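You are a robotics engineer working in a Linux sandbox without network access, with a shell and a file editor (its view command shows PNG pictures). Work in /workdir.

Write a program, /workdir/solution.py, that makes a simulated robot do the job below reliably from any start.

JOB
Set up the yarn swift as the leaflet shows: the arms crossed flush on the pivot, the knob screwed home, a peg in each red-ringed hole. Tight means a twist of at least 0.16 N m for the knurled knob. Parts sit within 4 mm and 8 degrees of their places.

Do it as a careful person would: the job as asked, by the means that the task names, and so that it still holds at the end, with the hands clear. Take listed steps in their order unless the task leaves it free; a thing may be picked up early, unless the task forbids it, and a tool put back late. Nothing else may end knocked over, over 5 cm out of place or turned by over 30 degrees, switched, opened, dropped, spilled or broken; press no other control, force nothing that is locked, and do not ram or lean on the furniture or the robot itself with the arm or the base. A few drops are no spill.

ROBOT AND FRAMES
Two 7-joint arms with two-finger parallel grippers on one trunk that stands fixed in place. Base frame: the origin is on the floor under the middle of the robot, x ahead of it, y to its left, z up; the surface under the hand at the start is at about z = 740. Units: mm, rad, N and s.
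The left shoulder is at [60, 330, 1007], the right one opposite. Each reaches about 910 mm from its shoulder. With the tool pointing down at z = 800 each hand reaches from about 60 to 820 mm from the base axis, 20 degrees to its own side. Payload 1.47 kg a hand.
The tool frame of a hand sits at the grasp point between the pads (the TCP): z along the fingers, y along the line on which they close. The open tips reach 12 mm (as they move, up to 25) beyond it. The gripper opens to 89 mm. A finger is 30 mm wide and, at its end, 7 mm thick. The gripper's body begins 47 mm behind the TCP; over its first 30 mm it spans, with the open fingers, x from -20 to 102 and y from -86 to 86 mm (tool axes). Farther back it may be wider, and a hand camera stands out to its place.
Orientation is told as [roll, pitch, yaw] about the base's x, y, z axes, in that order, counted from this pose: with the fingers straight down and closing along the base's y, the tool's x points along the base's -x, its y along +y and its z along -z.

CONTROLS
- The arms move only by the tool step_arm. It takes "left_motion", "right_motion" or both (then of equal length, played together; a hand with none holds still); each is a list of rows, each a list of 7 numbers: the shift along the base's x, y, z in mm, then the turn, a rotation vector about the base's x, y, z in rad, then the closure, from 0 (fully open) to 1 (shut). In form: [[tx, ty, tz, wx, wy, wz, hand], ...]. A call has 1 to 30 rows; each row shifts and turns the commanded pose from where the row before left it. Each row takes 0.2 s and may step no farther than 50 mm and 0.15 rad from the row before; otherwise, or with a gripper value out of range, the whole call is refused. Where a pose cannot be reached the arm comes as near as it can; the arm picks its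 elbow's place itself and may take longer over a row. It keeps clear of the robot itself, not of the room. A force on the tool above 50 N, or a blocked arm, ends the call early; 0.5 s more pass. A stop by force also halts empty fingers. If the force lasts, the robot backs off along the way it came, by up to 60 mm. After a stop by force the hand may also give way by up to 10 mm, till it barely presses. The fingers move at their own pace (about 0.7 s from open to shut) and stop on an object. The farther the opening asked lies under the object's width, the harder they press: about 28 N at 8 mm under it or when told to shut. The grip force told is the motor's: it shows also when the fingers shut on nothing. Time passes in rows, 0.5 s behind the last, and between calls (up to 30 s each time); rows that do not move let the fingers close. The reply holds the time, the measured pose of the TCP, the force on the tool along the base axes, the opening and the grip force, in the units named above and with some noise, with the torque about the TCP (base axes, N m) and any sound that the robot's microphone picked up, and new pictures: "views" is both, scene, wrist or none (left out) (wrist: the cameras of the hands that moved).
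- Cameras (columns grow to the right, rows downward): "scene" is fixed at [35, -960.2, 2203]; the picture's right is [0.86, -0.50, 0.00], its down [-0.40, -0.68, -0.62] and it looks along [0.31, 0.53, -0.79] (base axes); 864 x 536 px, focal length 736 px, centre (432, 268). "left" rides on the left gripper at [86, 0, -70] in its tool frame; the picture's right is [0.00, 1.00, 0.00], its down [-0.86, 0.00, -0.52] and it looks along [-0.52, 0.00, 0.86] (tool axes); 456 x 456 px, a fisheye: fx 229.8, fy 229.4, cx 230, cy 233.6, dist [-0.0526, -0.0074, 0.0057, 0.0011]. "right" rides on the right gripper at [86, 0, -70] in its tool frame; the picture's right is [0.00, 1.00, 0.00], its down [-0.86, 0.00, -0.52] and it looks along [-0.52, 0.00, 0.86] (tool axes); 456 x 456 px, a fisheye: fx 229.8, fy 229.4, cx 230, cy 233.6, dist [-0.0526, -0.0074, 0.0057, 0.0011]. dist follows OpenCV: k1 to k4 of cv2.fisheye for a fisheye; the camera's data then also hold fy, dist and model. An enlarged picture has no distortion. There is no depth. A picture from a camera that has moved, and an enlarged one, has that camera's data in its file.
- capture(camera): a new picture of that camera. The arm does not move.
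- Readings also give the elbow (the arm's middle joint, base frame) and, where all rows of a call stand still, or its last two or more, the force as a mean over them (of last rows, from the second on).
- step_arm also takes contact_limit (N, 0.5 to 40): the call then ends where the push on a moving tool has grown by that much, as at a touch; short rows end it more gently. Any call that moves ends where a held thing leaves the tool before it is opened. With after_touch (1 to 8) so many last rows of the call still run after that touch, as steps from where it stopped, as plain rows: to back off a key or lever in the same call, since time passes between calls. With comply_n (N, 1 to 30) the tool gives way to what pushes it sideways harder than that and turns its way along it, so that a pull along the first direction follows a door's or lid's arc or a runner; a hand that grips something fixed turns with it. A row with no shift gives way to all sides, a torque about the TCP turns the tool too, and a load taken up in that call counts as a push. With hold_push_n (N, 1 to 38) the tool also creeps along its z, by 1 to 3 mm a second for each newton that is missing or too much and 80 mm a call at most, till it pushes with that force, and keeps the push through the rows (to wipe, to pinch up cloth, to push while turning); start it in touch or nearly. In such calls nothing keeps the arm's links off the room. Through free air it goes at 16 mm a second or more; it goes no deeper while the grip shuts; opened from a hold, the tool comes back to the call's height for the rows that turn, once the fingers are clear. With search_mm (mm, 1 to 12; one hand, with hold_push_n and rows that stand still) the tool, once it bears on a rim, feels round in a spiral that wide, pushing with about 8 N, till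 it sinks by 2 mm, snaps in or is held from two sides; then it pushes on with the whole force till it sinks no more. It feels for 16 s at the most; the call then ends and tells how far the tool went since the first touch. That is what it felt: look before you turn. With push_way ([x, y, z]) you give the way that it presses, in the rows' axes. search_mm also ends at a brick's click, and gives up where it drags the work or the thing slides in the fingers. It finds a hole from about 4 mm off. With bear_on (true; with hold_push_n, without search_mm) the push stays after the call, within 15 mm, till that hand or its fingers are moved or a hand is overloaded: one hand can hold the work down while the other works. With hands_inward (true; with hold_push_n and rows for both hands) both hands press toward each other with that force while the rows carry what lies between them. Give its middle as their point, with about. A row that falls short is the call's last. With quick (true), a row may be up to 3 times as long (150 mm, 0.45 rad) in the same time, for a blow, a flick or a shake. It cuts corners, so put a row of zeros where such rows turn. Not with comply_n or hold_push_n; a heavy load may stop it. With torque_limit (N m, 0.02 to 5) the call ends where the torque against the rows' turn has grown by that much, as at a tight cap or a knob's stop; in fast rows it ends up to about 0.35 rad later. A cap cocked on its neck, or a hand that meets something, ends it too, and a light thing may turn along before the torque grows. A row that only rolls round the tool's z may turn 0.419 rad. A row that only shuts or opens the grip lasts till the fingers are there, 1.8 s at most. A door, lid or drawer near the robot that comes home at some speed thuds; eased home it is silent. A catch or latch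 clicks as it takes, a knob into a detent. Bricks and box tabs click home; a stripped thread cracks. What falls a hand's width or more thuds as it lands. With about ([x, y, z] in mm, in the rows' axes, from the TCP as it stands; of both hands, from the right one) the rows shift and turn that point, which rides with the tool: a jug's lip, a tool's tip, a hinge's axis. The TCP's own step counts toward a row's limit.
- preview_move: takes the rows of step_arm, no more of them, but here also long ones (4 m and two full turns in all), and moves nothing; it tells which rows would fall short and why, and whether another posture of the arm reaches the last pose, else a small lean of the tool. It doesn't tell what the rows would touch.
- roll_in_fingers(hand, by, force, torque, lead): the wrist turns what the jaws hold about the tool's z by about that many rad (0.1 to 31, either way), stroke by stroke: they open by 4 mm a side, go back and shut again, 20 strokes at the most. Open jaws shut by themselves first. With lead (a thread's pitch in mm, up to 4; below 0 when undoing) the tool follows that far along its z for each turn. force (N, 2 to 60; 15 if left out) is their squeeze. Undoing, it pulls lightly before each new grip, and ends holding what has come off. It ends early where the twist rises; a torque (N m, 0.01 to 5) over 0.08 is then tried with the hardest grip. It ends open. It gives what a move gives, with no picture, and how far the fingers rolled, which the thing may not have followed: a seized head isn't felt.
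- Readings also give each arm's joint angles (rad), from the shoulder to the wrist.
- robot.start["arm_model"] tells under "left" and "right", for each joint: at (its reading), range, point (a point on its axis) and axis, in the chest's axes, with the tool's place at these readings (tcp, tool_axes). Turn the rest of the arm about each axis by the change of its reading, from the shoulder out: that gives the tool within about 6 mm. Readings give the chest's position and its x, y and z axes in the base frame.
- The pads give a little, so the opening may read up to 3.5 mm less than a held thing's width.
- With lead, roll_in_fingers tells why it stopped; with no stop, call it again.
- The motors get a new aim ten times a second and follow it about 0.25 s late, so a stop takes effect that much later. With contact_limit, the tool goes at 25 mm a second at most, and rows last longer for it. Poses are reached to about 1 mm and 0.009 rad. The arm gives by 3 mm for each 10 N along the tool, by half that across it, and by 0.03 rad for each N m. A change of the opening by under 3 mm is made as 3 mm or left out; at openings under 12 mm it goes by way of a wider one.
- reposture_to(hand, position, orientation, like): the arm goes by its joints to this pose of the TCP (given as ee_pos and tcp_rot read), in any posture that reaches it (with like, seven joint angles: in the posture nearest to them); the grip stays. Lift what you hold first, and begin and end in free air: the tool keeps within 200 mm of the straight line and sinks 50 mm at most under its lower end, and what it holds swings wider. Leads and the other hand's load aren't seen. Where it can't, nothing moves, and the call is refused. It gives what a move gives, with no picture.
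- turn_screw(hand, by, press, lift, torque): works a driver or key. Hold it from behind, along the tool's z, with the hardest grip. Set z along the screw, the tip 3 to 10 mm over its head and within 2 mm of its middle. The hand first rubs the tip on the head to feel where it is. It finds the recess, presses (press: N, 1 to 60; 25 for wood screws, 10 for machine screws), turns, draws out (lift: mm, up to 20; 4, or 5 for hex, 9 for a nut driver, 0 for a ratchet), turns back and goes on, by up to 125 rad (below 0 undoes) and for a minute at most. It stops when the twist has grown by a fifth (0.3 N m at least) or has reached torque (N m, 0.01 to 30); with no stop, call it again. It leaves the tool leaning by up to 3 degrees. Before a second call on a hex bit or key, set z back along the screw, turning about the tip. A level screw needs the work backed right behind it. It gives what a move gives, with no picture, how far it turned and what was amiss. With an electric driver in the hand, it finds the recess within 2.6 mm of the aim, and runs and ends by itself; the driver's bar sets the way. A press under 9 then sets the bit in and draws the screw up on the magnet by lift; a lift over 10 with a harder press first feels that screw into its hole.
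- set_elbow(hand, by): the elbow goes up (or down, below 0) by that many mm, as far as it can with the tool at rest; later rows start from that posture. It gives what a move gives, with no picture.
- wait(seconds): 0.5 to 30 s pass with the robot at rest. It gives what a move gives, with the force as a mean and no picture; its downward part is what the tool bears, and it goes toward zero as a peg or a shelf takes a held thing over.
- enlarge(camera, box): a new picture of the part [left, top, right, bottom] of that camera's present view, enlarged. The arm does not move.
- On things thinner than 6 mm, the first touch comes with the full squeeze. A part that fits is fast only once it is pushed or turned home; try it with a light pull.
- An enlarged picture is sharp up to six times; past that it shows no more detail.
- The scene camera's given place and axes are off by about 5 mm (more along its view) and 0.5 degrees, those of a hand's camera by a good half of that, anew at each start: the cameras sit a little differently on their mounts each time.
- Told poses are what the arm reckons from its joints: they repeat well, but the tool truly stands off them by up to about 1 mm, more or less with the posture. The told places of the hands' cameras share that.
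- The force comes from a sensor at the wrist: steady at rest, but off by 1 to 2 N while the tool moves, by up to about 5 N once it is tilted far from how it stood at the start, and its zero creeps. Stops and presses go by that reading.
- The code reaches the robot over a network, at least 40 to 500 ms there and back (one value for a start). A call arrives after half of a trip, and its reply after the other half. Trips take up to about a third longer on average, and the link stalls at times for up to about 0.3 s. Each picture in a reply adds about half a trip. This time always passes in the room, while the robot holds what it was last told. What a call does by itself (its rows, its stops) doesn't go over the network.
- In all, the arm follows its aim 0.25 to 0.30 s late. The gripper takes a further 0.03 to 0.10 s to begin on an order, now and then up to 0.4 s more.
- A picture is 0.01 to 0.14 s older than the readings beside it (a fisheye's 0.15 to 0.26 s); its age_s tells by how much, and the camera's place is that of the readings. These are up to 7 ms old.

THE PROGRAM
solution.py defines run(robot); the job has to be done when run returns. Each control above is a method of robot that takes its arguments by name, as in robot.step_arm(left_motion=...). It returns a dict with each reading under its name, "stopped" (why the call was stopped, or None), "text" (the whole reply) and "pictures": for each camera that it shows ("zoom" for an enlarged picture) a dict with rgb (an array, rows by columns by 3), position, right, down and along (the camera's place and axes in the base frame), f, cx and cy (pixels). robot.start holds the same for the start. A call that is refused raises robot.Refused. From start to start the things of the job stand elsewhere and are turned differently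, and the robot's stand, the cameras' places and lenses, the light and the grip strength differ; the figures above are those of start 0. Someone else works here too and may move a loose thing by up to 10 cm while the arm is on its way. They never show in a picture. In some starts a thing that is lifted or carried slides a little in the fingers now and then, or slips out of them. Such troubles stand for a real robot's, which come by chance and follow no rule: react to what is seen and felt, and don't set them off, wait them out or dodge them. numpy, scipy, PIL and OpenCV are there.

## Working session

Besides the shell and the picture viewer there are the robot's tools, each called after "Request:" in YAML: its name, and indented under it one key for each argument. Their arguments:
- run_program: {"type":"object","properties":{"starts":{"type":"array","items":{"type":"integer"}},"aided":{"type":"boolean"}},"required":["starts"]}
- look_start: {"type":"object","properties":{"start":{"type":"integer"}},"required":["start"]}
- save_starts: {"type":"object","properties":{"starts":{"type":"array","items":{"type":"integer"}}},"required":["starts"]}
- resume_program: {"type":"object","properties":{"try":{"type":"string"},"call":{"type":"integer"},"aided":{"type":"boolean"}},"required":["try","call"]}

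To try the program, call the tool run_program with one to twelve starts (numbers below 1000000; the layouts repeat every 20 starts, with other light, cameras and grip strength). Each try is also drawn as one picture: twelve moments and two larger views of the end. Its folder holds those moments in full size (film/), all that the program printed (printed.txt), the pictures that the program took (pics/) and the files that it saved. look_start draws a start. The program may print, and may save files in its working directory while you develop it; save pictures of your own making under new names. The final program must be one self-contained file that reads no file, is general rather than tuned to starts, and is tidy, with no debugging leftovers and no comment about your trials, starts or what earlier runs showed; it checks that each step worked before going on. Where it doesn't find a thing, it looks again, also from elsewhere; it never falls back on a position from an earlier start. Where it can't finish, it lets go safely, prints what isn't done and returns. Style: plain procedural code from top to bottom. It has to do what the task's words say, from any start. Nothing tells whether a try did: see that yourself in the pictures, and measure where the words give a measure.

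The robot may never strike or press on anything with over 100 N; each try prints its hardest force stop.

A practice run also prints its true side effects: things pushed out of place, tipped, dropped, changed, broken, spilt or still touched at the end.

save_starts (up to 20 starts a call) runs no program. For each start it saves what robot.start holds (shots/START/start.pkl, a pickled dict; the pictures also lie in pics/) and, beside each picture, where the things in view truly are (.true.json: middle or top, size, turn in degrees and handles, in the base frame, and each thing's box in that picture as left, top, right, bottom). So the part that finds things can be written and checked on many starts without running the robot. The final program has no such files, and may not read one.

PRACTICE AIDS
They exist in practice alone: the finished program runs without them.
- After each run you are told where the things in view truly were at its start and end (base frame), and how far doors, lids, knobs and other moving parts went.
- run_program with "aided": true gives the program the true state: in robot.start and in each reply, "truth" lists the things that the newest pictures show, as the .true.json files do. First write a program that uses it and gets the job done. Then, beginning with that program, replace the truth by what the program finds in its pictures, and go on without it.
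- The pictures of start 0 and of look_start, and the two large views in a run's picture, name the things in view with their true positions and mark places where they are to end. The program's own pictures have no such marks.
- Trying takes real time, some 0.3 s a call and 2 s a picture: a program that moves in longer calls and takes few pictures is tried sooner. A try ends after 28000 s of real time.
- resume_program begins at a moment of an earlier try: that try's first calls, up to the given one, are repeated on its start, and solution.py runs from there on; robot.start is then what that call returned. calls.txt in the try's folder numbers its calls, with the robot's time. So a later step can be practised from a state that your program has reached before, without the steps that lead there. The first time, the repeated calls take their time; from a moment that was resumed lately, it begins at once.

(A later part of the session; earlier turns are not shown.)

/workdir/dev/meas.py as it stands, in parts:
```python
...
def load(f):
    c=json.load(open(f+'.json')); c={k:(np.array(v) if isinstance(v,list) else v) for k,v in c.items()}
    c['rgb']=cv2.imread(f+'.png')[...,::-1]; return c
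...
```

Request:
run_program:
  starts: [0,1,2,3,4,6,7,8,9]
  aided: true

```text
start 0: the program ran to its end; ended at 99 s after 75 calls; force stops 0; side effects: none; picture: runs/011_start0/film.png
truly, at the start (base frame, mm): swift base middle [557.0, -120.0, 781.0], turned 3.0 degrees; dark swift arm middle [579.0, 132.0, 749.0], turned -173.0 degrees; pale swift arm middle [622.0, 231.0, 749.0], turned 1.0 degrees; yarn peg middle [430.0, -342.0, 800.0], turned -88.0 degrees; yarn peg middle [481.0, -341.0, 800.0], turned -88.0 degrees; yarn peg middle [533.0, -339.0, 800.0], turned -88.0 degrees; yarn peg middle [585.0, -337.0, 800.0], turned -88.0 degrees; knurled knob middle [695.0, -364.0, 751.0], turned 166.0 degrees; peg holder middle [507.0, -340.0, 750.0], turned -88.0 degrees; knob nut middle [408.0, 338.0, 752.0], turned -90.0 degrees
truly, at the end (base frame, mm): swift base middle [557.0, -120.0, 781.0], turned 3.0 degrees; dark swift arm middle [579.0, 132.0, 749.0], turned -173.0 degrees; pale swift arm middle [622.0, 231.0, 749.0], turned 1.0 degrees; yarn peg middle [430.0, -342.0, 800.0], turned -88.0 degrees; yarn peg middle [481.0, -341.0, 800.0], turned -88.0 degrees; yarn peg middle [533.0, -339.0, 800.0], turned -88.0 degrees; yarn peg middle [585.0, -337.0, 800.0], turned -88.0 degrees; knurled knob middle [695.0, -364.0, 751.0], turned 166.0 degrees; peg holder middle [507.0, -340.0, 750.0], turned -88.0 degrees; felt carrot middle [413.0, 719.0, 798.0], turned -90.0 degrees; felt carrot middle [413.0, 775.0, 798.0], turned -90.0 degrees; basket handle middle [413.0, 560.0, 757.0], turned -90.0 degrees; carrot holder middle [413.0, 775.0, 750.0], turned -90.0 degrees; knob nut middle [408.0, 400.0, 752.0], turned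 -90.0 degrees; yellow picket middle [512.0, 774.0, 791.0], turned -90.0 degrees; leaflet middle [838.0, -153.0, 873.0], turned -88.0 degrees
None
park left [ 0.  -0.6  0.9] q [-0.639 -0.497 -0.284  2.224 -0.134  1.401  0.136] tw -0.0 m 110
None
park right [ 0. -0.  0.] q [-0.534 -0.515 -0.358  2.224 -0.178  1.408  0.173] tw 0.0 m 109
fan left [-1.2  0.9  0.4] q [ 0.258 -0.607  0.281  2.436  0.244  0.904 -0.194] tw -0.0 m 74
fan right [ 0.4 -0.6 -0.5] q [ 0.354 -0.59   0.204  2.431  0.168  0.897 -0.134] tw 0.0 m 74
pale swift arm left [-2.2  0.4  0.8] q [ 0.058  0.394  0.136  1.731 -0.056  1.021  0.232] tw 0.19 m 125
pale swift arm left [-2.8  0.8  1. ] q [ 0.068  0.414  0.129  1.99  -0.07   0.744  0.258] tw 0.21 m 73
dark swift arm left [-2.4  0.7  0.8] q [ 0.209  0.347  0.18   1.805 -0.073  0.997  0.541] tw 0.49 m 127
dark swift arm left [-2.5  0.6  0.7] q [ 0.236  0.386  0.175  2.037 -0.101  0.724  0.599] tw 0.52 m 69
swift base right [ 0.2 -1.  -0.7] q [ 0.23   0.22   0.178  2.061 -0.049  0.867  0.042] tw -0.0 m 94
swift base right [-0.1 -0.1 -0.3] q [ 0.384  0.356  0.035  1.915 -0.012  0.871  1.525] tw -1.52 m 99
swift base right [-0.  -1.  -0.4] q [ 0.042  0.377  0.374  1.916 -0.18   0.883 -1.389] tw 1.52 m 99
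swift base right [-1.4  0.2 -0.8] q [ 0.152  0.211  0.253  2.178 -0.077  0.763  0.056] tw 0.0 m 72
skip swift base 0
knurled knob right [-0.7 -0.9 -0.7] q [-0.223  0.663  0.19   1.412 -0.136  1.08  -1.454] tw 1.53 m 70
yarn peg right [-1.5 -0.6 -0.1] q [-0.269 -0.119  0.192  2.342  0.03   0.915 -1.272] tw 1.24 m 100

start 1: the program ran to its end; ended at 128 s after 75 calls; force stops 0; side effects: none; picture: runs/011_start1/film.png
truly, at the start (base frame, mm): swift base middle [606.0, -17.0, 781.0], turned 157.0 degrees; dark swift arm middle [631.0, 196.0, 749.0], turned 0.0 degrees; pale swift arm middle [699.0, 297.0, 749.0], turned 6.0 degrees; yarn peg middle [471.0, -220.0, 800.0], turned -91.0 degrees; yarn peg middle [523.0, -221.0, 800.0], turned -91.0 degrees; yarn peg middle [575.0, -221.0, 800.0], turned -91.0 degrees; yarn peg middle [627.0, -222.0, 800.0], turned -91.0 degrees; knurled knob middle [711.0, -271.0, 751.0], turned 47.0 degrees; peg holder middle [549.0, -221.0, 750.0], turned -91.0 degrees; knob nut middle [508.0, 388.0, 752.0], turned -90.0 degrees; knob nut middle [508.0, 450.0, 752.0], turned -90.0 degrees; basket hoop middle [668.0, 430.0, 747.0], turned 0.0 degrees
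truly, at the end (base frame, mm): swift base middle [606.0, -17.0, 781.0], turned 157.0 degrees; dark swift arm middle [631.0, 196.0, 749.0], turned 0.0 degrees; pale swift arm middle [699.0, 297.0, 749.0], turned 6.0 degrees; yarn peg middle [471.0, -220.0, 800.0], turned -91.0 degrees; yarn peg middle [523.0, -221.0, 800.0], turned -91.0 degrees; yarn peg middle [575.0, -221.0, 800.0], turned -91.0 degrees; yarn peg middle [627.0, -222.0, 800.0], turned -91.0 degrees; knurled knob middle [711.0, -271.0, 751.0], turned 47.0 degrees; peg holder middle [549.0, -221.0, 750.0], turned -91.0 degrees; felt carrot middle [513.0, 769.0, 798.0], turned -90.0 degrees; basket handle middle [513.0, 610.0, 757.0], turned -90.0 degrees; felt carrot middle [513.0, 825.0, 798.0], turned -90.0 degrees; knob nut middle [508.0, 450.0, 752.0], turned -90.0 degrees
None
park left [ 0.2  0.7 -0.2] q [-0.618 -0.494 -0.295  2.215 -0.14   1.407  0.143] tw 0.0 m 110
None
park right [0. 0. 0.] q [-0.517 -0.518 -0.37   2.222 -0.183  1.412  0.188] tw -0.0 m 109
fan left [ 0.5 -0.3 -0.5] q [ 0.262 -0.602  0.278  2.429  0.232  0.906 -0.182] tw -0.0 m 74
fan right [-0.1 -0.2 -0.3] q [ 0.37  -0.592  0.19   2.435  0.159  0.895 -0.126] tw 0.0 m 74
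pale swift arm left [ 0.   0.8 -0.5] q [ 0.016  0.651  0.054  1.323 -0.037  1.171  0.176] tw 0.16 m 58
pale swift arm left [-0.3  0.6 -0.4] q [ 0.021  0.618  0.051  1.649 -0.04   0.878  0.19 ] tw 0.17 m 103
dark swift arm left [ 0.1  0.4 -0.7] q [ 0.138  0.454  0.112  1.635 -0.054  1.056  0.265] tw 0.23 m 110
dark swift arm left [-0.3  0.3 -0.7] q [ 0.148  0.463  0.106  1.908 -0.066  0.778  0.291] tw 0.25 m 79
swift base right [-0.  -1.2  0.5] q [ 0.328  0.506  0.234  1.656 -0.134  0.998  0.086] tw -0.0 m 113
swift base right [-0.4  0.5 -0.5] q [ 0.55   0.644 -0.016  1.461  0.009  1.037  1.508] tw -1.52 m 78
swift base right [ 1.3 -1.   0.2] q [ 0.159  0.696  0.471  1.456 -0.337  1.07  -1.325] tw 1.52 m 78
swift base right [-0.3 -1.4 -0.2] q [ 0.304  0.482  0.25   1.791 -0.145  0.887  0.094] tw -0.0 m 103
skip swift base 0
knurled knob right [ 1.1 -1.4 -0.2] q [-0.14   0.745  0.297  1.293 -0.216  1.134 -1.419] tw 1.53 m 52
yarn peg right [ 1.2 -2.   0.2] q [-0.176  0.061  0.375  2.147 -0.024  0.937 -1.223] tw 1.24 m 109

start 2: the program ran to its end; ended at 108 s after 75 calls; force stops 0; side effects: none; picture: runs/011_start2/film.png
truly, at the start (base frame, mm): swift base middle [461.0, -2.0, 781.0], turned 8.0 degrees; dark swift arm middle [530.0, 259.0, 749.0], turned -176.0 degrees; pale swift arm middle [497.0, 163.0, 749.0], turned 11.0 degrees; yarn peg middle [314.0, -159.0, 800.0], turned -125.0 degrees; yarn peg middle [356.0, -189.0, 800.0], turned -125.0 degrees; yarn peg middle [399.0, -219.0, 800.0], turned -125.0 degrees; yarn peg middle [441.0, -249.0, 800.0], turned -125.0 degrees; knurled knob middle [645.0, -211.0, 751.0], turned -24.0 degrees; peg holder middle [377.0, -204.0, 750.0], turned -125.0 degrees; leaflet middle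 [827.0, -12.0, 873.0], turned -89.0 degrees; knob nut middle [358.0, 438.0, 752.0], turned -90.0 degrees
truly, at the end (base frame, mm): swift base middle [461.0, -2.0, 781.0], turned 8.0 degrees; dark swift arm middle [530.0, 259.0, 749.0], turned -176.0 degrees; pale swift arm middle [497.0, 163.0, 749.0], turned 11.0 degrees; yarn peg middle [314.0, -159.0, 800.0], turned -125.0 degrees; yarn peg middle [356.0, -189.0, 800.0], turned -125.0 degrees; yarn peg middle [399.0, -219.0, 800.0], turned -125.0 degrees; yarn peg middle [441.0, -249.0, 800.0], turned -125.0 degrees; knurled knob middle [645.0, -211.0, 751.0], turned -24.0 degrees; peg holder middle [377.0, -204.0, 750.0], turned -125.0 degrees; basket handle middle [363.0, 660.0, 757.0], turned -90.0 degrees; knob nut middle [358.0, 500.0, 752.0], turned -90.0 degrees; knob nut middle [358.0, 438.0, 752.0], turned -90.0 degrees; basket base middle [513.0, 685.0, 816.0], turned -90.0 degrees; basket hoop middle [518.0, 480.0, 747.0], turned 0.0 degrees
None
park left [-0.1  0.1 -0.6] q [-0.785 -0.48  -0.166  2.22  -0.079  1.398  0.08 ] tw -0.0 m 110
None
park right [-0.  0.  0.] q [-0.534 -0.511 -0.36   2.215 -0.176  1.414  0.169] tw 0.01 m 110
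fan left [ 0.9  1.  -0.8] q [ 0.145 -0.625  0.372  2.424  0.323  0.923 -0.253] tw -0.0 m 74
fan right [-0.  -1.2 -0. ] q [ 0.356 -0.592  0.204  2.435  0.171  0.895 -0.131] tw -0.0 m 74
pale swift arm left [-0.9 -0.7 -0.2] q [-0.073  0.079  0.447  2.166 -0.045  0.902  0.59 ] tw 0.56 m 102
pale swift arm left [-1.4 -0.1 -0.3] q [-0.033  0.164  0.445  2.375 -0.124  0.62   0.698] tw 0.61 m 40
dark swift arm left [-1.1 -0.3 -0.3] q [-0.166  0.099  0.323  2.136 -0.04   0.911  0.253] tw 0.22 m 104
dark swift arm left [-1.8  0.3  0. ] q [-0.145  0.161  0.312  2.367 -0.086  0.621  0.305] tw 0.24 m 41
swift base right [-0.4 -1.6 -0.8] q [ 0.358  0.155  0.34   2.159 -0.07   0.836  0.065] tw -0.0 m 88
swift base right [-0.9  1.  -0.5] q [ 0.499  0.293  0.222  2.016 -0.091  0.84   1.59 ] tw -1.52 m 92
swift base right [ 2.2 -0.7 -0.7] q [ 0.19   0.332  0.513  2.002 -0.209  0.864 -1.363] tw 1.52 m 92
swift base right [-1.4 -2.6 -0.7] q [ 0.267  0.154  0.428  2.267 -0.091  0.733  0.075] tw 0.0 m 66
skip swift base 0
knurled knob right [ 1.1 -2.4 -0.2] q [-0.07   0.534  0.29   1.635 -0.169  1.004 -1.422] tw 1.53 m 108
yarn peg right [ 0.3 -2.5 -0.2] q [ 0.017 -0.482  0.36   2.641  0.201  0.965 -1.419] tw 1.26 m 91

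start 3: the program ran to its end; ended at 93 s after 76 calls; force stops 0; side effects: none; picture: runs/011_start3/film.png
truly, at the start (base frame, mm): swift base middle [337.0, 72.0, 781.0], turned 126.0 degrees; dark swift arm middle [471.0, 244.0, 749.0], turned -2.0 degrees; pale swift arm middle [473.0, 342.0, 749.0], turned -9.0 degrees; yarn peg middle [343.0, -200.0, 800.0], turned -79.0 degrees; yarn peg middle [394.0, -190.0, 800.0], turned -79.0 degrees; yarn peg middle [445.0, -180.0, 800.0], turned -79.0 degrees; yarn peg middle [497.0, -170.0, 800.0], turned -79.0 degrees; knurled knob middle [583.0, -85.0, 751.0], turned -77.0 degrees; peg holder middle [420.0, -185.0, 750.0], turned -79.0 degrees; knob nut middle [358.0, 438.0, 752.0], turned -90.0 degrees; basket hoop middle [518.0, 480.0, 747.0], turned 0.0 degrees; knob nut middle [358.0, 500.0, 752.0], turned -90.0 degrees; leaflet middle [747.0, -21.0, 873.0], turned -87.0 degrees
truly, at the end (base frame, mm): swift base middle [337.0, 72.0, 781.0], turned 126.0 degrees; dark swift arm middle [471.0, 244.0, 749.0], turned -2.0 degrees; pale swift arm middle [473.0, 342.0, 749.0], turned -9.0 degrees; yarn peg middle [343.0, -200.0, 800.0], turned -79.0 degrees; yarn peg middle [394.0, -190.0, 800.0], turned -79.0 degrees; yarn peg middle [445.0, -180.0, 800.0], turned -79.0 degrees; yarn peg middle [497.0, -170.0, 800.0], turned -79.0 degrees; knurled knob middle [583.0, -85.0, 751.0], turned -77.0 degrees; peg holder middle [420.0, -185.0, 750.0], turned -79.0 degrees; basket handle middle [363.0, 660.0, 757.0], turned -90.0 degrees; knob nut middle [358.0, 500.0, 752.0], turned -90.0 degrees; felt carrot middle [363.0, 819.0, 798.0], turned -90.0 degrees; knob nut middle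 [358.0, 438.0, 752.0], turned -90.0 degrees; felt carrot middle [363.0, 875.0, 798.0], turned -90.0 degrees; leaflet middle [747.0, -21.0, 873.0], turned -87.0 degrees; basket base middle [513.0, 685.0, 816.0], turned -90.0 degrees
None
park left [ 0. -0.  0.] q [-0.545 -0.508 -0.353  2.217 -0.169  1.41   0.169] tw -0.0 m 111
None
park right [-0.  0. -0.] q [-0.447 -0.527 -0.428  2.213 -0.211  1.422  0.211] tw 0.0 m 111
fan left [ 0.5  0.8 -0.9] q [ 0.349 -0.595  0.211  2.435  0.173  0.894 -0.136] tw 0.0 m 74
fan right [-0.   0.2  0.1] q [ 0.424 -0.59   0.145  2.442  0.124  0.883 -0.096] tw -0.0 m 74
pale swift arm left [-1.6 -0.4 -1.2] q [ 0.089 -0.106 -0.117  2.367 -0.017  0.878 -0.171] tw -0.19 m 92
pale swift arm left [-1.8  0.2 -1.1] q [ 0.079 -0.028 -0.129  2.595 -0.009  0.571 -0.199] tw -0.21 m 24
dark swift arm left [-1.5 -0.  -1. ] q [ 0.169 -0.082  0.038  2.34   0.     0.881  0.175] tw 0.17 m 93
dark swift arm left [-2.   0.4 -0.5] q [ 0.175 -0.005  0.052  2.571 -0.005  0.576  0.199] tw 0.19 m 26
swift base left [-0.4  0.8 -1.7] q [ 0.492 -0.314  0.267  2.648  0.108  0.796 -0.08 ] tw 0.0 m 66
swift base left [ 0.6  0.8 -1.2] q [ 0.705 -0.133  0.019  2.536  0.007  0.737 -1.534] tw -1.53 m 58
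swift base left [-1.  -1.2 -1. ] q [ 0.361 -0.145  0.419  2.538  0.087  0.738  1.459] tw 1.53 m 58
swift base left [-0.6  0.8 -0.8] q [ 0.63  -0.304  0.127  2.754  0.065  0.686 -0.047] tw 0.0 m 40
skip swift base 0
knurled knob right [ 0.1 -0.5  0.8] q [ 0.513  0.461 -0.131  1.731  0.079  0.955 -1.587] tw 1.53 m 118
yarn peg right [-0.1 -0.8  1.4] q [ 0.492 -0.321 -0.143  2.541 -0.054  0.913 -1.211] tw 1.25 m 96

start 4: the program ran to its end; ended at 102 s after 74 calls; force stops 0; side effects: none; picture: runs/011_start4/film.png
truly, at the start (base frame, mm): swift base middle [475.0, -150.0, 781.0], turned -53.0 degrees; dark swift arm middle [505.0, 112.0, 749.0], turned 4.0 degrees; pale swift arm middle [561.0, 213.0, 749.0], turned -4.0 degrees; yarn peg middle [316.0, -363.0, 800.0], turned -91.0 degrees; yarn peg middle [368.0, -364.0, 800.0], turned -91.0 degrees; yarn peg middle [420.0, -364.0, 800.0], turned -91.0 degrees; yarn peg middle [472.0, -365.0, 800.0], turned -91.0 degrees; knurled knob middle [562.0, -321.0, 751.0], turned 92.0 degrees; peg holder middle [394.0, -364.0, 750.0], turned -91.0 degrees; knob nut middle [358.0, 338.0, 752.0], turned -90.0 degrees
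truly, at the end (base frame, mm): swift base middle [475.0, -150.0, 781.0], turned -53.0 degrees; dark swift arm middle [505.0, 112.0, 749.0], turned 4.0 degrees; pale swift arm middle [561.0, 213.0, 749.0], turned -4.0 degrees; yarn peg middle [316.0, -363.0, 800.0], turned -91.0 degrees; yarn peg middle [368.0, -364.0, 800.0], turned -91.0 degrees; yarn peg middle [420.0, -364.0, 800.0], turned -91.0 degrees; yarn peg middle [472.0, -365.0, 800.0], turned -91.0 degrees; knurled knob middle [562.0, -321.0, 751.0], turned 92.0 degrees; peg holder middle [394.0, -364.0, 750.0], turned -91.0 degrees; basket handle middle [363.0, 560.0, 757.0], turned -90.0 degrees; knob nut middle [358.0, 400.0, 752.0], turned -90.0 degrees; basket base middle [513.0, 585.0, 816.0], turned -90.0 degrees; knob nut middle [358.0, 338.0, 752.0], turned -90.0 degrees
None
park left [-0.2 -0.1  1.1] q [-0.682 -0.492 -0.248  2.225 -0.119  1.398  0.12 ] tw -0.0 m 110
None
park right [-0.1  0.7  0.1] q [-0.819 -0.476 -0.145  2.22  -0.066  1.396  0.065] tw -0.0 m 110
fan left [-0.7  0.4 -0.2] q [ 0.201 -0.618  0.328  2.431  0.278  0.915 -0.216] tw 0.0 m 74
fan right [-0.4 -0.3 -0.1] q [ 0.08  -0.644  0.421  2.428  0.368  0.935 -0.288] tw 0.0 m 74
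pale swift arm left [-2.1  0.3  0.1] q [ 0.033  0.215  0.209  1.986 -0.054  0.942  0.201] tw 0.16 m 114
pale swift arm left [-2.6 -0.2  0.9] q [ 0.045  0.262  0.199  2.225 -0.082  0.658  0.234] tw 0.17 m 53
dark swift arm left [-2.1 -0.1  0. ] q [ 0.175  0.162  0.295  2.059 -0.059  0.929  0.569] tw 0.52 m 109
dark swift arm left [-2.2  0.1  0.6] q [ 0.208  0.232  0.293  2.274 -0.11   0.649  0.651] tw 0.57 m 49
swift base right [-1.4 -0.6  0.2] q [ 0.009 -0.056  0.4    2.402  0.033  0.794 -0.024] tw -0.0 m 74
swift base right [-0.6  0.9  0.5] q [ 0.005  0.106  0.431  2.274 -0.063  0.77   1.566] tw -1.52 m 73
swift base right [-0.1 -2.   0.2] q [-0.017  0.103  0.41   2.278 -0.061  0.771 -1.478] tw 1.52 m 73
swift base right [-2.1 -0.7  0.1] q [-0.169 -0.063  0.581  2.508  0.054  0.686 -0.042] tw 0.0 m 50
skip swift base 0
knurled knob right [-1.1 -1.3  0.2] q [-0.309  0.236  0.297  2.068 -0.087  0.852 -1.478] tw 1.54 m 92
yarn peg right [-1.8 -0.9  0.5] q [-0.405 -0.531  0.22   2.691  0.138  0.976 -1.382] tw 1.26 m 73

start 6: the program ran to its end; ended at 102 s after 71 calls; force stops 0; side effects: none; picture: runs/011_start6/film.png
truly, at the start (base frame, mm): swift base middle [596.0, 72.0, 781.0], turned 162.0 degrees; dark swift arm middle [655.0, 244.0, 749.0], turned -8.0 degrees; pale swift arm middle [740.0, 385.0, 749.0], turned 174.0 degrees; yarn peg middle [499.0, -137.0, 800.0], turned -81.0 degrees; yarn peg middle [550.0, -129.0, 800.0], turned -81.0 degrees; yarn peg middle [602.0, -121.0, 800.0], turned -81.0 degrees; yarn peg middle [653.0, -113.0, 800.0], turned -81.0 degrees; knurled knob middle [758.0, -197.0, 751.0], turned 5.0 degrees; knob nut middle [508.0, 488.0, 752.0], turned -90.0 degrees
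truly, at the end (base frame, mm): swift base middle [596.0, 72.0, 781.0], turned 162.0 degrees; dark swift arm middle [655.0, 244.0, 749.0], turned -8.0 degrees; pale swift arm middle [740.0, 385.0, 749.0], turned 174.0 degrees; yarn peg middle [499.0, -137.0, 800.0], turned -81.0 degrees; yarn peg middle [550.0, -129.0, 800.0], turned -81.0 degrees; yarn peg middle [602.0, -121.0, 800.0], turned -81.0 degrees; yarn peg middle [653.0, -113.0, 800.0], turned -81.0 degrees; knurled knob middle [758.0, -197.0, 751.0], turned 5.0 degrees; peg holder middle [576.0, -125.0, 750.0], turned -81.0 degrees; knob nut middle [508.0, 550.0, 752.0], turned -90.0 degrees; basket handle middle [513.0, 710.0, 757.0], turned -90.0 degrees; knob nut middle [508.0, 488.0, 752.0], turned -90.0 degrees
None
park left [0. 0. 0.] q [-0.545 -0.504 -0.353  2.215 -0.169  1.41   0.169] tw -0.0 m 112
None
park right [ 0. -0.  0.] q [-0.59  -0.506 -0.318  2.222 -0.154  1.407  0.155] tw -0.0 m 110
fan left [-0.2  0.6  0. ] q [ 0.351 -0.599  0.209  2.442  0.175  0.887 -0.138] tw -0.0 m 74
fan right [-0.  -0.1 -0.3] q [ 0.316 -0.599  0.234  2.436  0.199  0.897 -0.157] tw -0.0 m 74
pale swift arm left [-1.   0.5 -0.2] q [-0.038  0.845 -0.075  1.     0.056  1.297 -0.202] tw -0.19 m 17
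pale swift arm left [-1.4  0.2  0.3] q [-0.038  0.756 -0.072  1.419  0.056  0.967 -0.222] tw -0.2 m 69
dark swift arm left [-0.8  0.  -0.6] q [ 0.161  0.494 -0.021  1.574  0.01   1.07   0.   ] tw 0.0 m 95
dark swift arm left [-0.8  0.5 -0.3] q [ 0.194  0.494 -0.054  1.857  0.035  0.787 -0.016] tw 0.0 m 85
swift base left [-1.8  0.3 -0.6] q [ 0.375  0.375  0.082  1.84  -0.038  0.925  0.028] tw -0.0 m 112
swift base left [ 0.9  1.  -0.3] q [ 0.19   0.541  0.293  1.656 -0.18   0.969 -1.4  ] tw -1.52 m 111
swift base left [ 0.1 -2.6 -0.4] q [ 0.586  0.525 -0.145  1.66   0.086  0.965  1.461] tw 1.52 m 111
swift base left [-2.4  0.4 -0.2] q [ 0.436  0.358  0.012  1.96  -0.002  0.82   0.003] tw -0.0 m 90
skip swift base 0
skip knurled knob 1.5
yarn peg right [ 1.4 -1.7 -0.2] q [ 0.367  0.227 -0.012  1.927  0.005  0.988 -1.239] tw 1.24 m 123

start 7: the program ran to its end; ended at 95 s after 74 calls; force stops 0; side effects: none; picture: runs/011_start7/film.png
truly, at the start (base frame, mm): swift base middle [646.0, -89.0, 781.0], turned -30.0 degrees; dark swift arm middle [572.0, 132.0, 749.0], turned 1.0 degrees; pale swift arm middle [553.0, 211.0, 749.0], turned 4.0 degrees; yarn peg middle [464.0, -274.0, 800.0], turned -102.0 degrees; yarn peg middle [515.0, -285.0, 800.0], turned -102.0 degrees; yarn peg middle [566.0, -296.0, 800.0], turned -102.0 degrees; yarn peg middle [616.0, -307.0, 800.0], turned -102.0 degrees; knurled knob middle [699.0, -280.0, 751.0], turned 80.0 degrees; peg holder middle [540.0, -291.0, 750.0], turned -102.0 degrees; knob nut middle [458.0, 338.0, 752.0], turned -90.0 degrees; knob nut middle [458.0, 400.0, 752.0], turned -90.0 degrees; basket hoop middle [618.0, 380.0, 747.0], turned 0.0 degrees
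truly, at the end (base frame, mm): swift base middle [646.0, -89.0, 781.0], turned -30.0 degrees; dark swift arm middle [572.0, 132.0, 749.0], turned 1.0 degrees; pale swift arm middle [553.0, 211.0, 749.0], turned 4.0 degrees; yarn peg middle [464.0, -274.0, 800.0], turned -102.0 degrees; yarn peg middle [515.0, -285.0, 800.0], turned -102.0 degrees; yarn peg middle [566.0, -296.0, 800.0], turned -102.0 degrees; yarn peg middle [616.0, -307.0, 800.0], turned -102.0 degrees; knurled knob middle [699.0, -280.0, 751.0], turned 80.0 degrees; peg holder middle [540.0, -291.0, 750.0], turned -102.0 degrees; basket handle middle [463.0, 560.0, 757.0], turned -90.0 degrees; carrot holder middle [463.0, 775.0, 750.0], turned -90.0 degrees; knob nut middle [458.0, 400.0, 752.0], turned -90.0 degrees; leaflet middle [890.0, -72.0, 873.0], turned -88.0 degrees
None
park left [ 0.   0.2 -0.6] q [-0.602 -0.501 -0.307  2.218 -0.148  1.407  0.152] tw -0.0 m 110
None
park right [-0.   0.2 -0.4] q [-1.049 -0.471  0.04   2.22   0.017  1.395 -0.019] tw -0.0 m 110
fan left [ 0.8  0.7 -1.3] q [ 0.304 -0.595  0.243  2.428  0.208  0.904 -0.164] tw 0.0 m 74
fan right [ 0.4 -0.6 -0.7] q [-0.11  -0.702  0.559  2.41   0.506  0.991 -0.4  ] tw 0.0 m 74
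pale swift arm left [-1.   0.8 -0.9] q [ 0.077  0.197  0.171  2.004 -0.047  0.946  0.34 ] tw 0.31 m 112
pale swift arm left [-1.   0.5 -0.1] q [ 0.094  0.248  0.171  2.239 -0.068  0.66   0.382] tw 0.33 m 51
dark swift arm left [-1.4  0.1 -0.6] q [ 0.173  0.33   0.22   1.827 -0.084  0.993  0.442] tw 0.39 m 124
dark swift arm left [-0.9 -0.  -0.4] q [ 0.195  0.367  0.211  2.066 -0.113  0.719  0.494] tw 0.42 m 66
swift base right [-1.4  0.3 -1. ] q [-0.079  0.576  0.579  1.634 -0.353  1.038  0.22 ] tw 0.0 m 109
swift base right [-0.3  1.4 -0.7] q [ 0.183  0.677  0.304  1.436 -0.216  1.061  1.641] tw -1.52 m 73
swift base right [-0.7 -2.5 -0.8] q [-0.173  0.812  0.789  1.424 -0.6    1.152 -1.183] tw 1.52 m 73
swift base right [-2.5  0.5 -0.1] q [-0.126  0.559  0.604  1.766 -0.382  0.937  0.248] tw 0.0 m 105
skip swift base 0
knurled knob right [-0.9 -1.5 -0.9] q [-0.433  0.791  0.703  1.37  -0.524  1.166 -1.248] tw 1.53 m 65
yarn peg right [-1.6 -1.  -1.6] q [-0.866 -0.005  0.918  2.213  0.009  0.932 -1.251] tw 1.24 m 106

start 8: the program ran to its end; ended at 121 s after 75 calls; force stops 0; side effects: none; picture: runs/011_start8/film.png
truly, at the start (base frame, mm): swift base middle [449.0, -82.0, 781.0], turned -59.0 degrees; dark swift arm middle [462.0, 193.0, 749.0], turned 1.0 degrees; pale swift arm middle [521.0, 281.0, 749.0], turned 6.0 degrees; yarn peg middle [359.0, -309.0, 800.0], turned -81.0 degrees; yarn peg middle [411.0, -301.0, 800.0], turned -81.0 degrees; yarn peg middle [462.0, -293.0, 800.0], turned -81.0 degrees; yarn peg middle [513.0, -285.0, 800.0], turned -81.0 degrees; knurled knob middle [604.0, -105.0, 751.0], turned -163.0 degrees; peg holder middle [436.0, -297.0, 750.0], turned -81.0 degrees; knob nut middle [358.0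, 388.0, 752.0], turned -90.0 degrees; basket hoop middle [518.0, 430.0, 747.0], turned 0.0 degrees; knob nut middle [358.0, 450.0, 752.0], turned -90.0 degrees; leaflet middle [809.0, -79.0, 873.0], turned -92.0 degrees
truly, at the end (base frame, mm): swift base middle [449.0, -82.0, 781.0], turned -59.0 degrees; dark swift arm middle [462.0, 193.0, 749.0], turned 1.0 degrees; pale swift arm middle [521.0, 281.0, 749.0], turned 6.0 degrees; yarn peg middle [359.0, -309.0, 800.0], turned -81.0 degrees; yarn peg middle [411.0, -301.0, 800.0], turned -81.0 degrees; yarn peg middle [462.0, -293.0, 800.0], turned -81.0 degrees; yarn peg middle [513.0, -285.0, 800.0], turned -81.0 degrees; knurled knob middle [604.0, -105.0, 751.0], turned -163.0 degrees; peg holder middle [436.0, -297.0, 750.0], turned -81.0 degrees; felt carrot middle [363.0, 769.0, 798.0], turned -90.0 degrees; basket handle middle [363.0, 610.0, 757.0], turned -90.0 degrees; felt carrot middle [363.0, 825.0, 798.0], turned -90.0 degrees; knob nut middle [358.0, 450.0, 752.0], turned -90.0 degrees; carrot holder middle [363.0, 825.0, 750.0], turned -90.0 degrees; knob nut middle [358.0, 388.0, 752.0], turned -90.0 degrees; yellow picket middle [462.0, 824.0, 791.0], turned -90.0 degrees
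None
park left [-0.1  0.8  0. ] q [-0.559 -0.508 -0.34   2.218 -0.166  1.41   0.173] tw -0.0 m 110
None
park right [0. 0. 0.] q [-0.553 -0.51  -0.344  2.222 -0.171  1.408  0.166] tw 0.0 m 110
fan left [ 0.2  0.6 -0.2] q [ 0.339 -0.592  0.216  2.433  0.185  0.899 -0.145] tw -0.0 m 74
fan right [-0.6 -0.8 -0.5] q [ 0.34  -0.599  0.215  2.438  0.182  0.895 -0.136] tw -0.0 m 74
pale swift arm left [-0.9 -1.1 -0.5] q [ 0.073  0.059  0.033  2.18  -0.005  0.904  0.215] tw 0.21 m 101
pale swift arm left [-0.2  0.2 -0.9] q [ 0.084  0.124  0.044  2.405 -0.014  0.614  0.244] tw 0.23 m 37
dark swift arm left [ 0.1 -0.2 -0.5] q [ 0.178 -0.059  0.15   2.316  0.009  0.885  0.344] tw 0.35 m 94
dark swift arm left [-0.1 -0.8 -1.1] q [ 0.188  0.019  0.173  2.539 -0.01   0.586  0.393] tw 0.38 m 27
swift base right [-0.8 -1.3  0.2] q [ 0.312 -0.024  0.253  2.37   0.021  0.794 -0.01 ] tw -0.0 m 76
swift base right [-1.8  0.7 -0.6] q [ 0.314  0.124  0.283  2.244 -0.051  0.773  1.564] tw -1.52 m 75
swift base right [ 2.  -2.1 -0.7] q [ 0.227  0.127  0.328  2.239 -0.058  0.784 -1.47 ] tw 1.52 m 75
swift base right [-2.4 -2.2 -1.1] q [ 0.195 -0.03   0.379  2.475  0.021  0.695 -0.009] tw 0.0 m 52
skip swift base 0
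knurled knob right [ 1.2 -2.  -0.4] q [ 0.093  0.513  0.323  1.67  -0.188  0.995 -1.405] tw 1.53 m 116
yarn peg right [-0.8 -2.5  0.1] q [-0.141 -0.361  0.164  2.569  0.072  0.934 -1.312] tw 1.25 m 96

start 9: the program ran to its end; ended at 102 s after 75 calls; force stops 0; side effects: none; picture: runs/011_start9/film.png
truly, at the start (base frame, mm): swift base middle [541.0, -70.0, 781.0], turned -153.0 degrees; dark swift arm middle [480.0, 116.0, 749.0], turned -5.0 degrees; pale swift arm middle [644.0, 290.0, 749.0], turned 1.0 degrees; yarn peg middle [429.0, -281.0, 800.0], turned -81.0 degrees; yarn peg middle [480.0, -273.0, 800.0], turned -81.0 degrees; yarn peg middle [532.0, -265.0, 800.0], turned -81.0 degrees; yarn peg middle [583.0, -258.0, 800.0], turned -81.0 degrees; knurled knob middle [348.0, -174.0, 751.0], turned 86.0 degrees; peg holder middle [506.0, -269.0, 750.0], turned -81.0 degrees; knob nut middle [358.0, 388.0, 752.0], turned -90.0 degrees; basket hoop middle [518.0, 430.0, 747.0], turned 0.0 degrees; knob nut middle [358.0, 450.0, 752.0], turned -90.0 degrees
truly, at the end (base frame, mm): swift base middle [491.0, -118.0, 781.0], turned -154.0 degrees; dark swift arm middle [480.0, 116.0, 749.0], turned -5.0 degrees; pale swift arm middle [644.0, 290.0, 749.0], turned 1.0 degrees; yarn peg middle [429.0, -281.0, 800.0], turned -81.0 degrees; yarn peg middle [480.0, -273.0, 800.0], turned -81.0 degrees; yarn peg middle [532.0, -265.0, 800.0], turned -81.0 degrees; yarn peg middle [583.0, -258.0, 800.0], turned -81.0 degrees; knurled knob middle [348.0, -174.0, 751.0], turned 86.0 degrees; peg holder middle [506.0, -269.0, 750.0], turned -81.0 degrees; basket handle middle [363.0, 610.0, 757.0], turned -90.0 degrees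; knob nut middle [358.0, 450.0, 752.0], turned -90.0 degrees; knob nut middle [358.0, 388.0, 752.0], turned -90.0 degrees; leaflet middle [818.0, -88.0, 873.0], turned -89.0 degrees
None
park left [-0.1 -0.1  0.4] q [-0.59  -0.503 -0.319  2.22  -0.152  1.407  0.152] tw -0.0 m 110
None
park right [-0.  0.  0.] q [-0.539 -0.508 -0.354  2.218 -0.173  1.41   0.171] tw 0.0 m 111
fan left [-0.2 -0.   0. ] q [ 0.312 -0.597  0.237  2.435  0.199  0.897 -0.157] tw -0.0 m 74
fan right [ 0.1 -0.6 -0.8] q [ 0.353 -0.599  0.206  2.44   0.176  0.89  -0.133] tw 0.0 m 74
pale swift arm left [-0.9  0.6  0.1] q [ 0.051  0.442  0.023  1.655 -0.012  1.042  0.094] tw 0.09 m 111
pale swift arm left [-1.1  0.5 -0.2] q [ 0.054  0.45   0.023  1.925 -0.016  0.764  0.103] tw 0.09 m 79
dark swift arm left [-0.4  1.1 -0.2] q [ 0.279  0.087  0.195  2.149 -0.016  0.906  0.396] tw 0.38 m 103
dark swift arm left [-1.2 -0.   0.4] q [ 0.297  0.154  0.208  2.374 -0.047  0.616  0.45 ] tw 0.42 m 40
swift base right [ 0.3 -1.  -0.2] q [ 0.281  0.243  0.227  2.039 -0.066  0.867  0.054] tw -0.0 m 96
swift base right [-1.1  0.7 -0.1] q [ 0.37   0.185  0.115  2.159 -0.035  0.801  1.553] tw -1.52 m 81
swift base right [ 1.1 -0.9 -0.1] q [ 0.187  0.187  0.258  2.164 -0.063  0.799 -1.466] tw 1.52 m 80
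swift base right [-0.7 -1.3  0.2] q [ 0.195  0.037  0.262  2.405 -0.003  0.7    0.003] tw 0.0 m 56
skip swift base 0
knurled knob right [ 1.2 -0.3 -0.2] q [ 0.379 -0.33   0.061  2.691  0.03   0.78  -1.58 ] tw 1.56 m 61
yarn peg right [-0.  -0.6 -0.5] q [ 0.159 -0.103 -0.068  2.327 -0.005  0.923 -1.234] tw 1.24 m 101
```

```bash
cd /workdir
ls runs/010_start5 runs/010_start5/*.pkl; cat > dev/data.py <<'EOF'
import pickle, glob, numpy as np, cv2, os
def views(run):
    f=glob.glob(f'/workdir/runs/{run}/**/views.pkl',recursive=True)[0]
    L=pickle.load(open(f,'rb'))
    for v in L: v['rgb']=v['rgb'].astype(np.float32)
    return L
def sheet(ims,cols,out='/workdir/dev/m.png',size=None):
    ims=[np.clip(m,0,255).astype(np.uint8) for m in ims]
    if size: ims=[cv2.resize(m,None,fx=size/max(m.shape[:2]),fy=size/max(m.shape[:2]),interpolation=cv2.INTER_AREA) for m in ims]
    ims=[m if m.ndim==3 else np.dstack([m]*3) for m in ims]
    H=max(m.shape[0] for m in ims); W=max(m.shape[1] for m in ims)
    ims=[np.pad(m,((0,H-m.shape[0]),(0,W-m.shape[1]),(0,0))) for m in ims]
    while len(ims)%cols: ims.append(np.zeros_like(ims[0]))
    cv2.imwrite(out,np.vstack([np.hstack(ims[i:i+cols]) for i in range(0,len(ims),cols)])[...,::-1])
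EOF
cd dev && python3 -c "
from data import *
L=views('010_start5')
sheet([v['rgb'] for v in L if v['tag']=='survey']+[v['rgb'] for v in L if v['tag']!='survey' and 'wide' not in v['tag'] and v['tag']!='scene'],5,size=330)"
```

```text
runs/010_start5/views.pkl

runs/010_start5:
calls.txt
film
film.png
pics
printed.txt
solution.py
views.pkl
```

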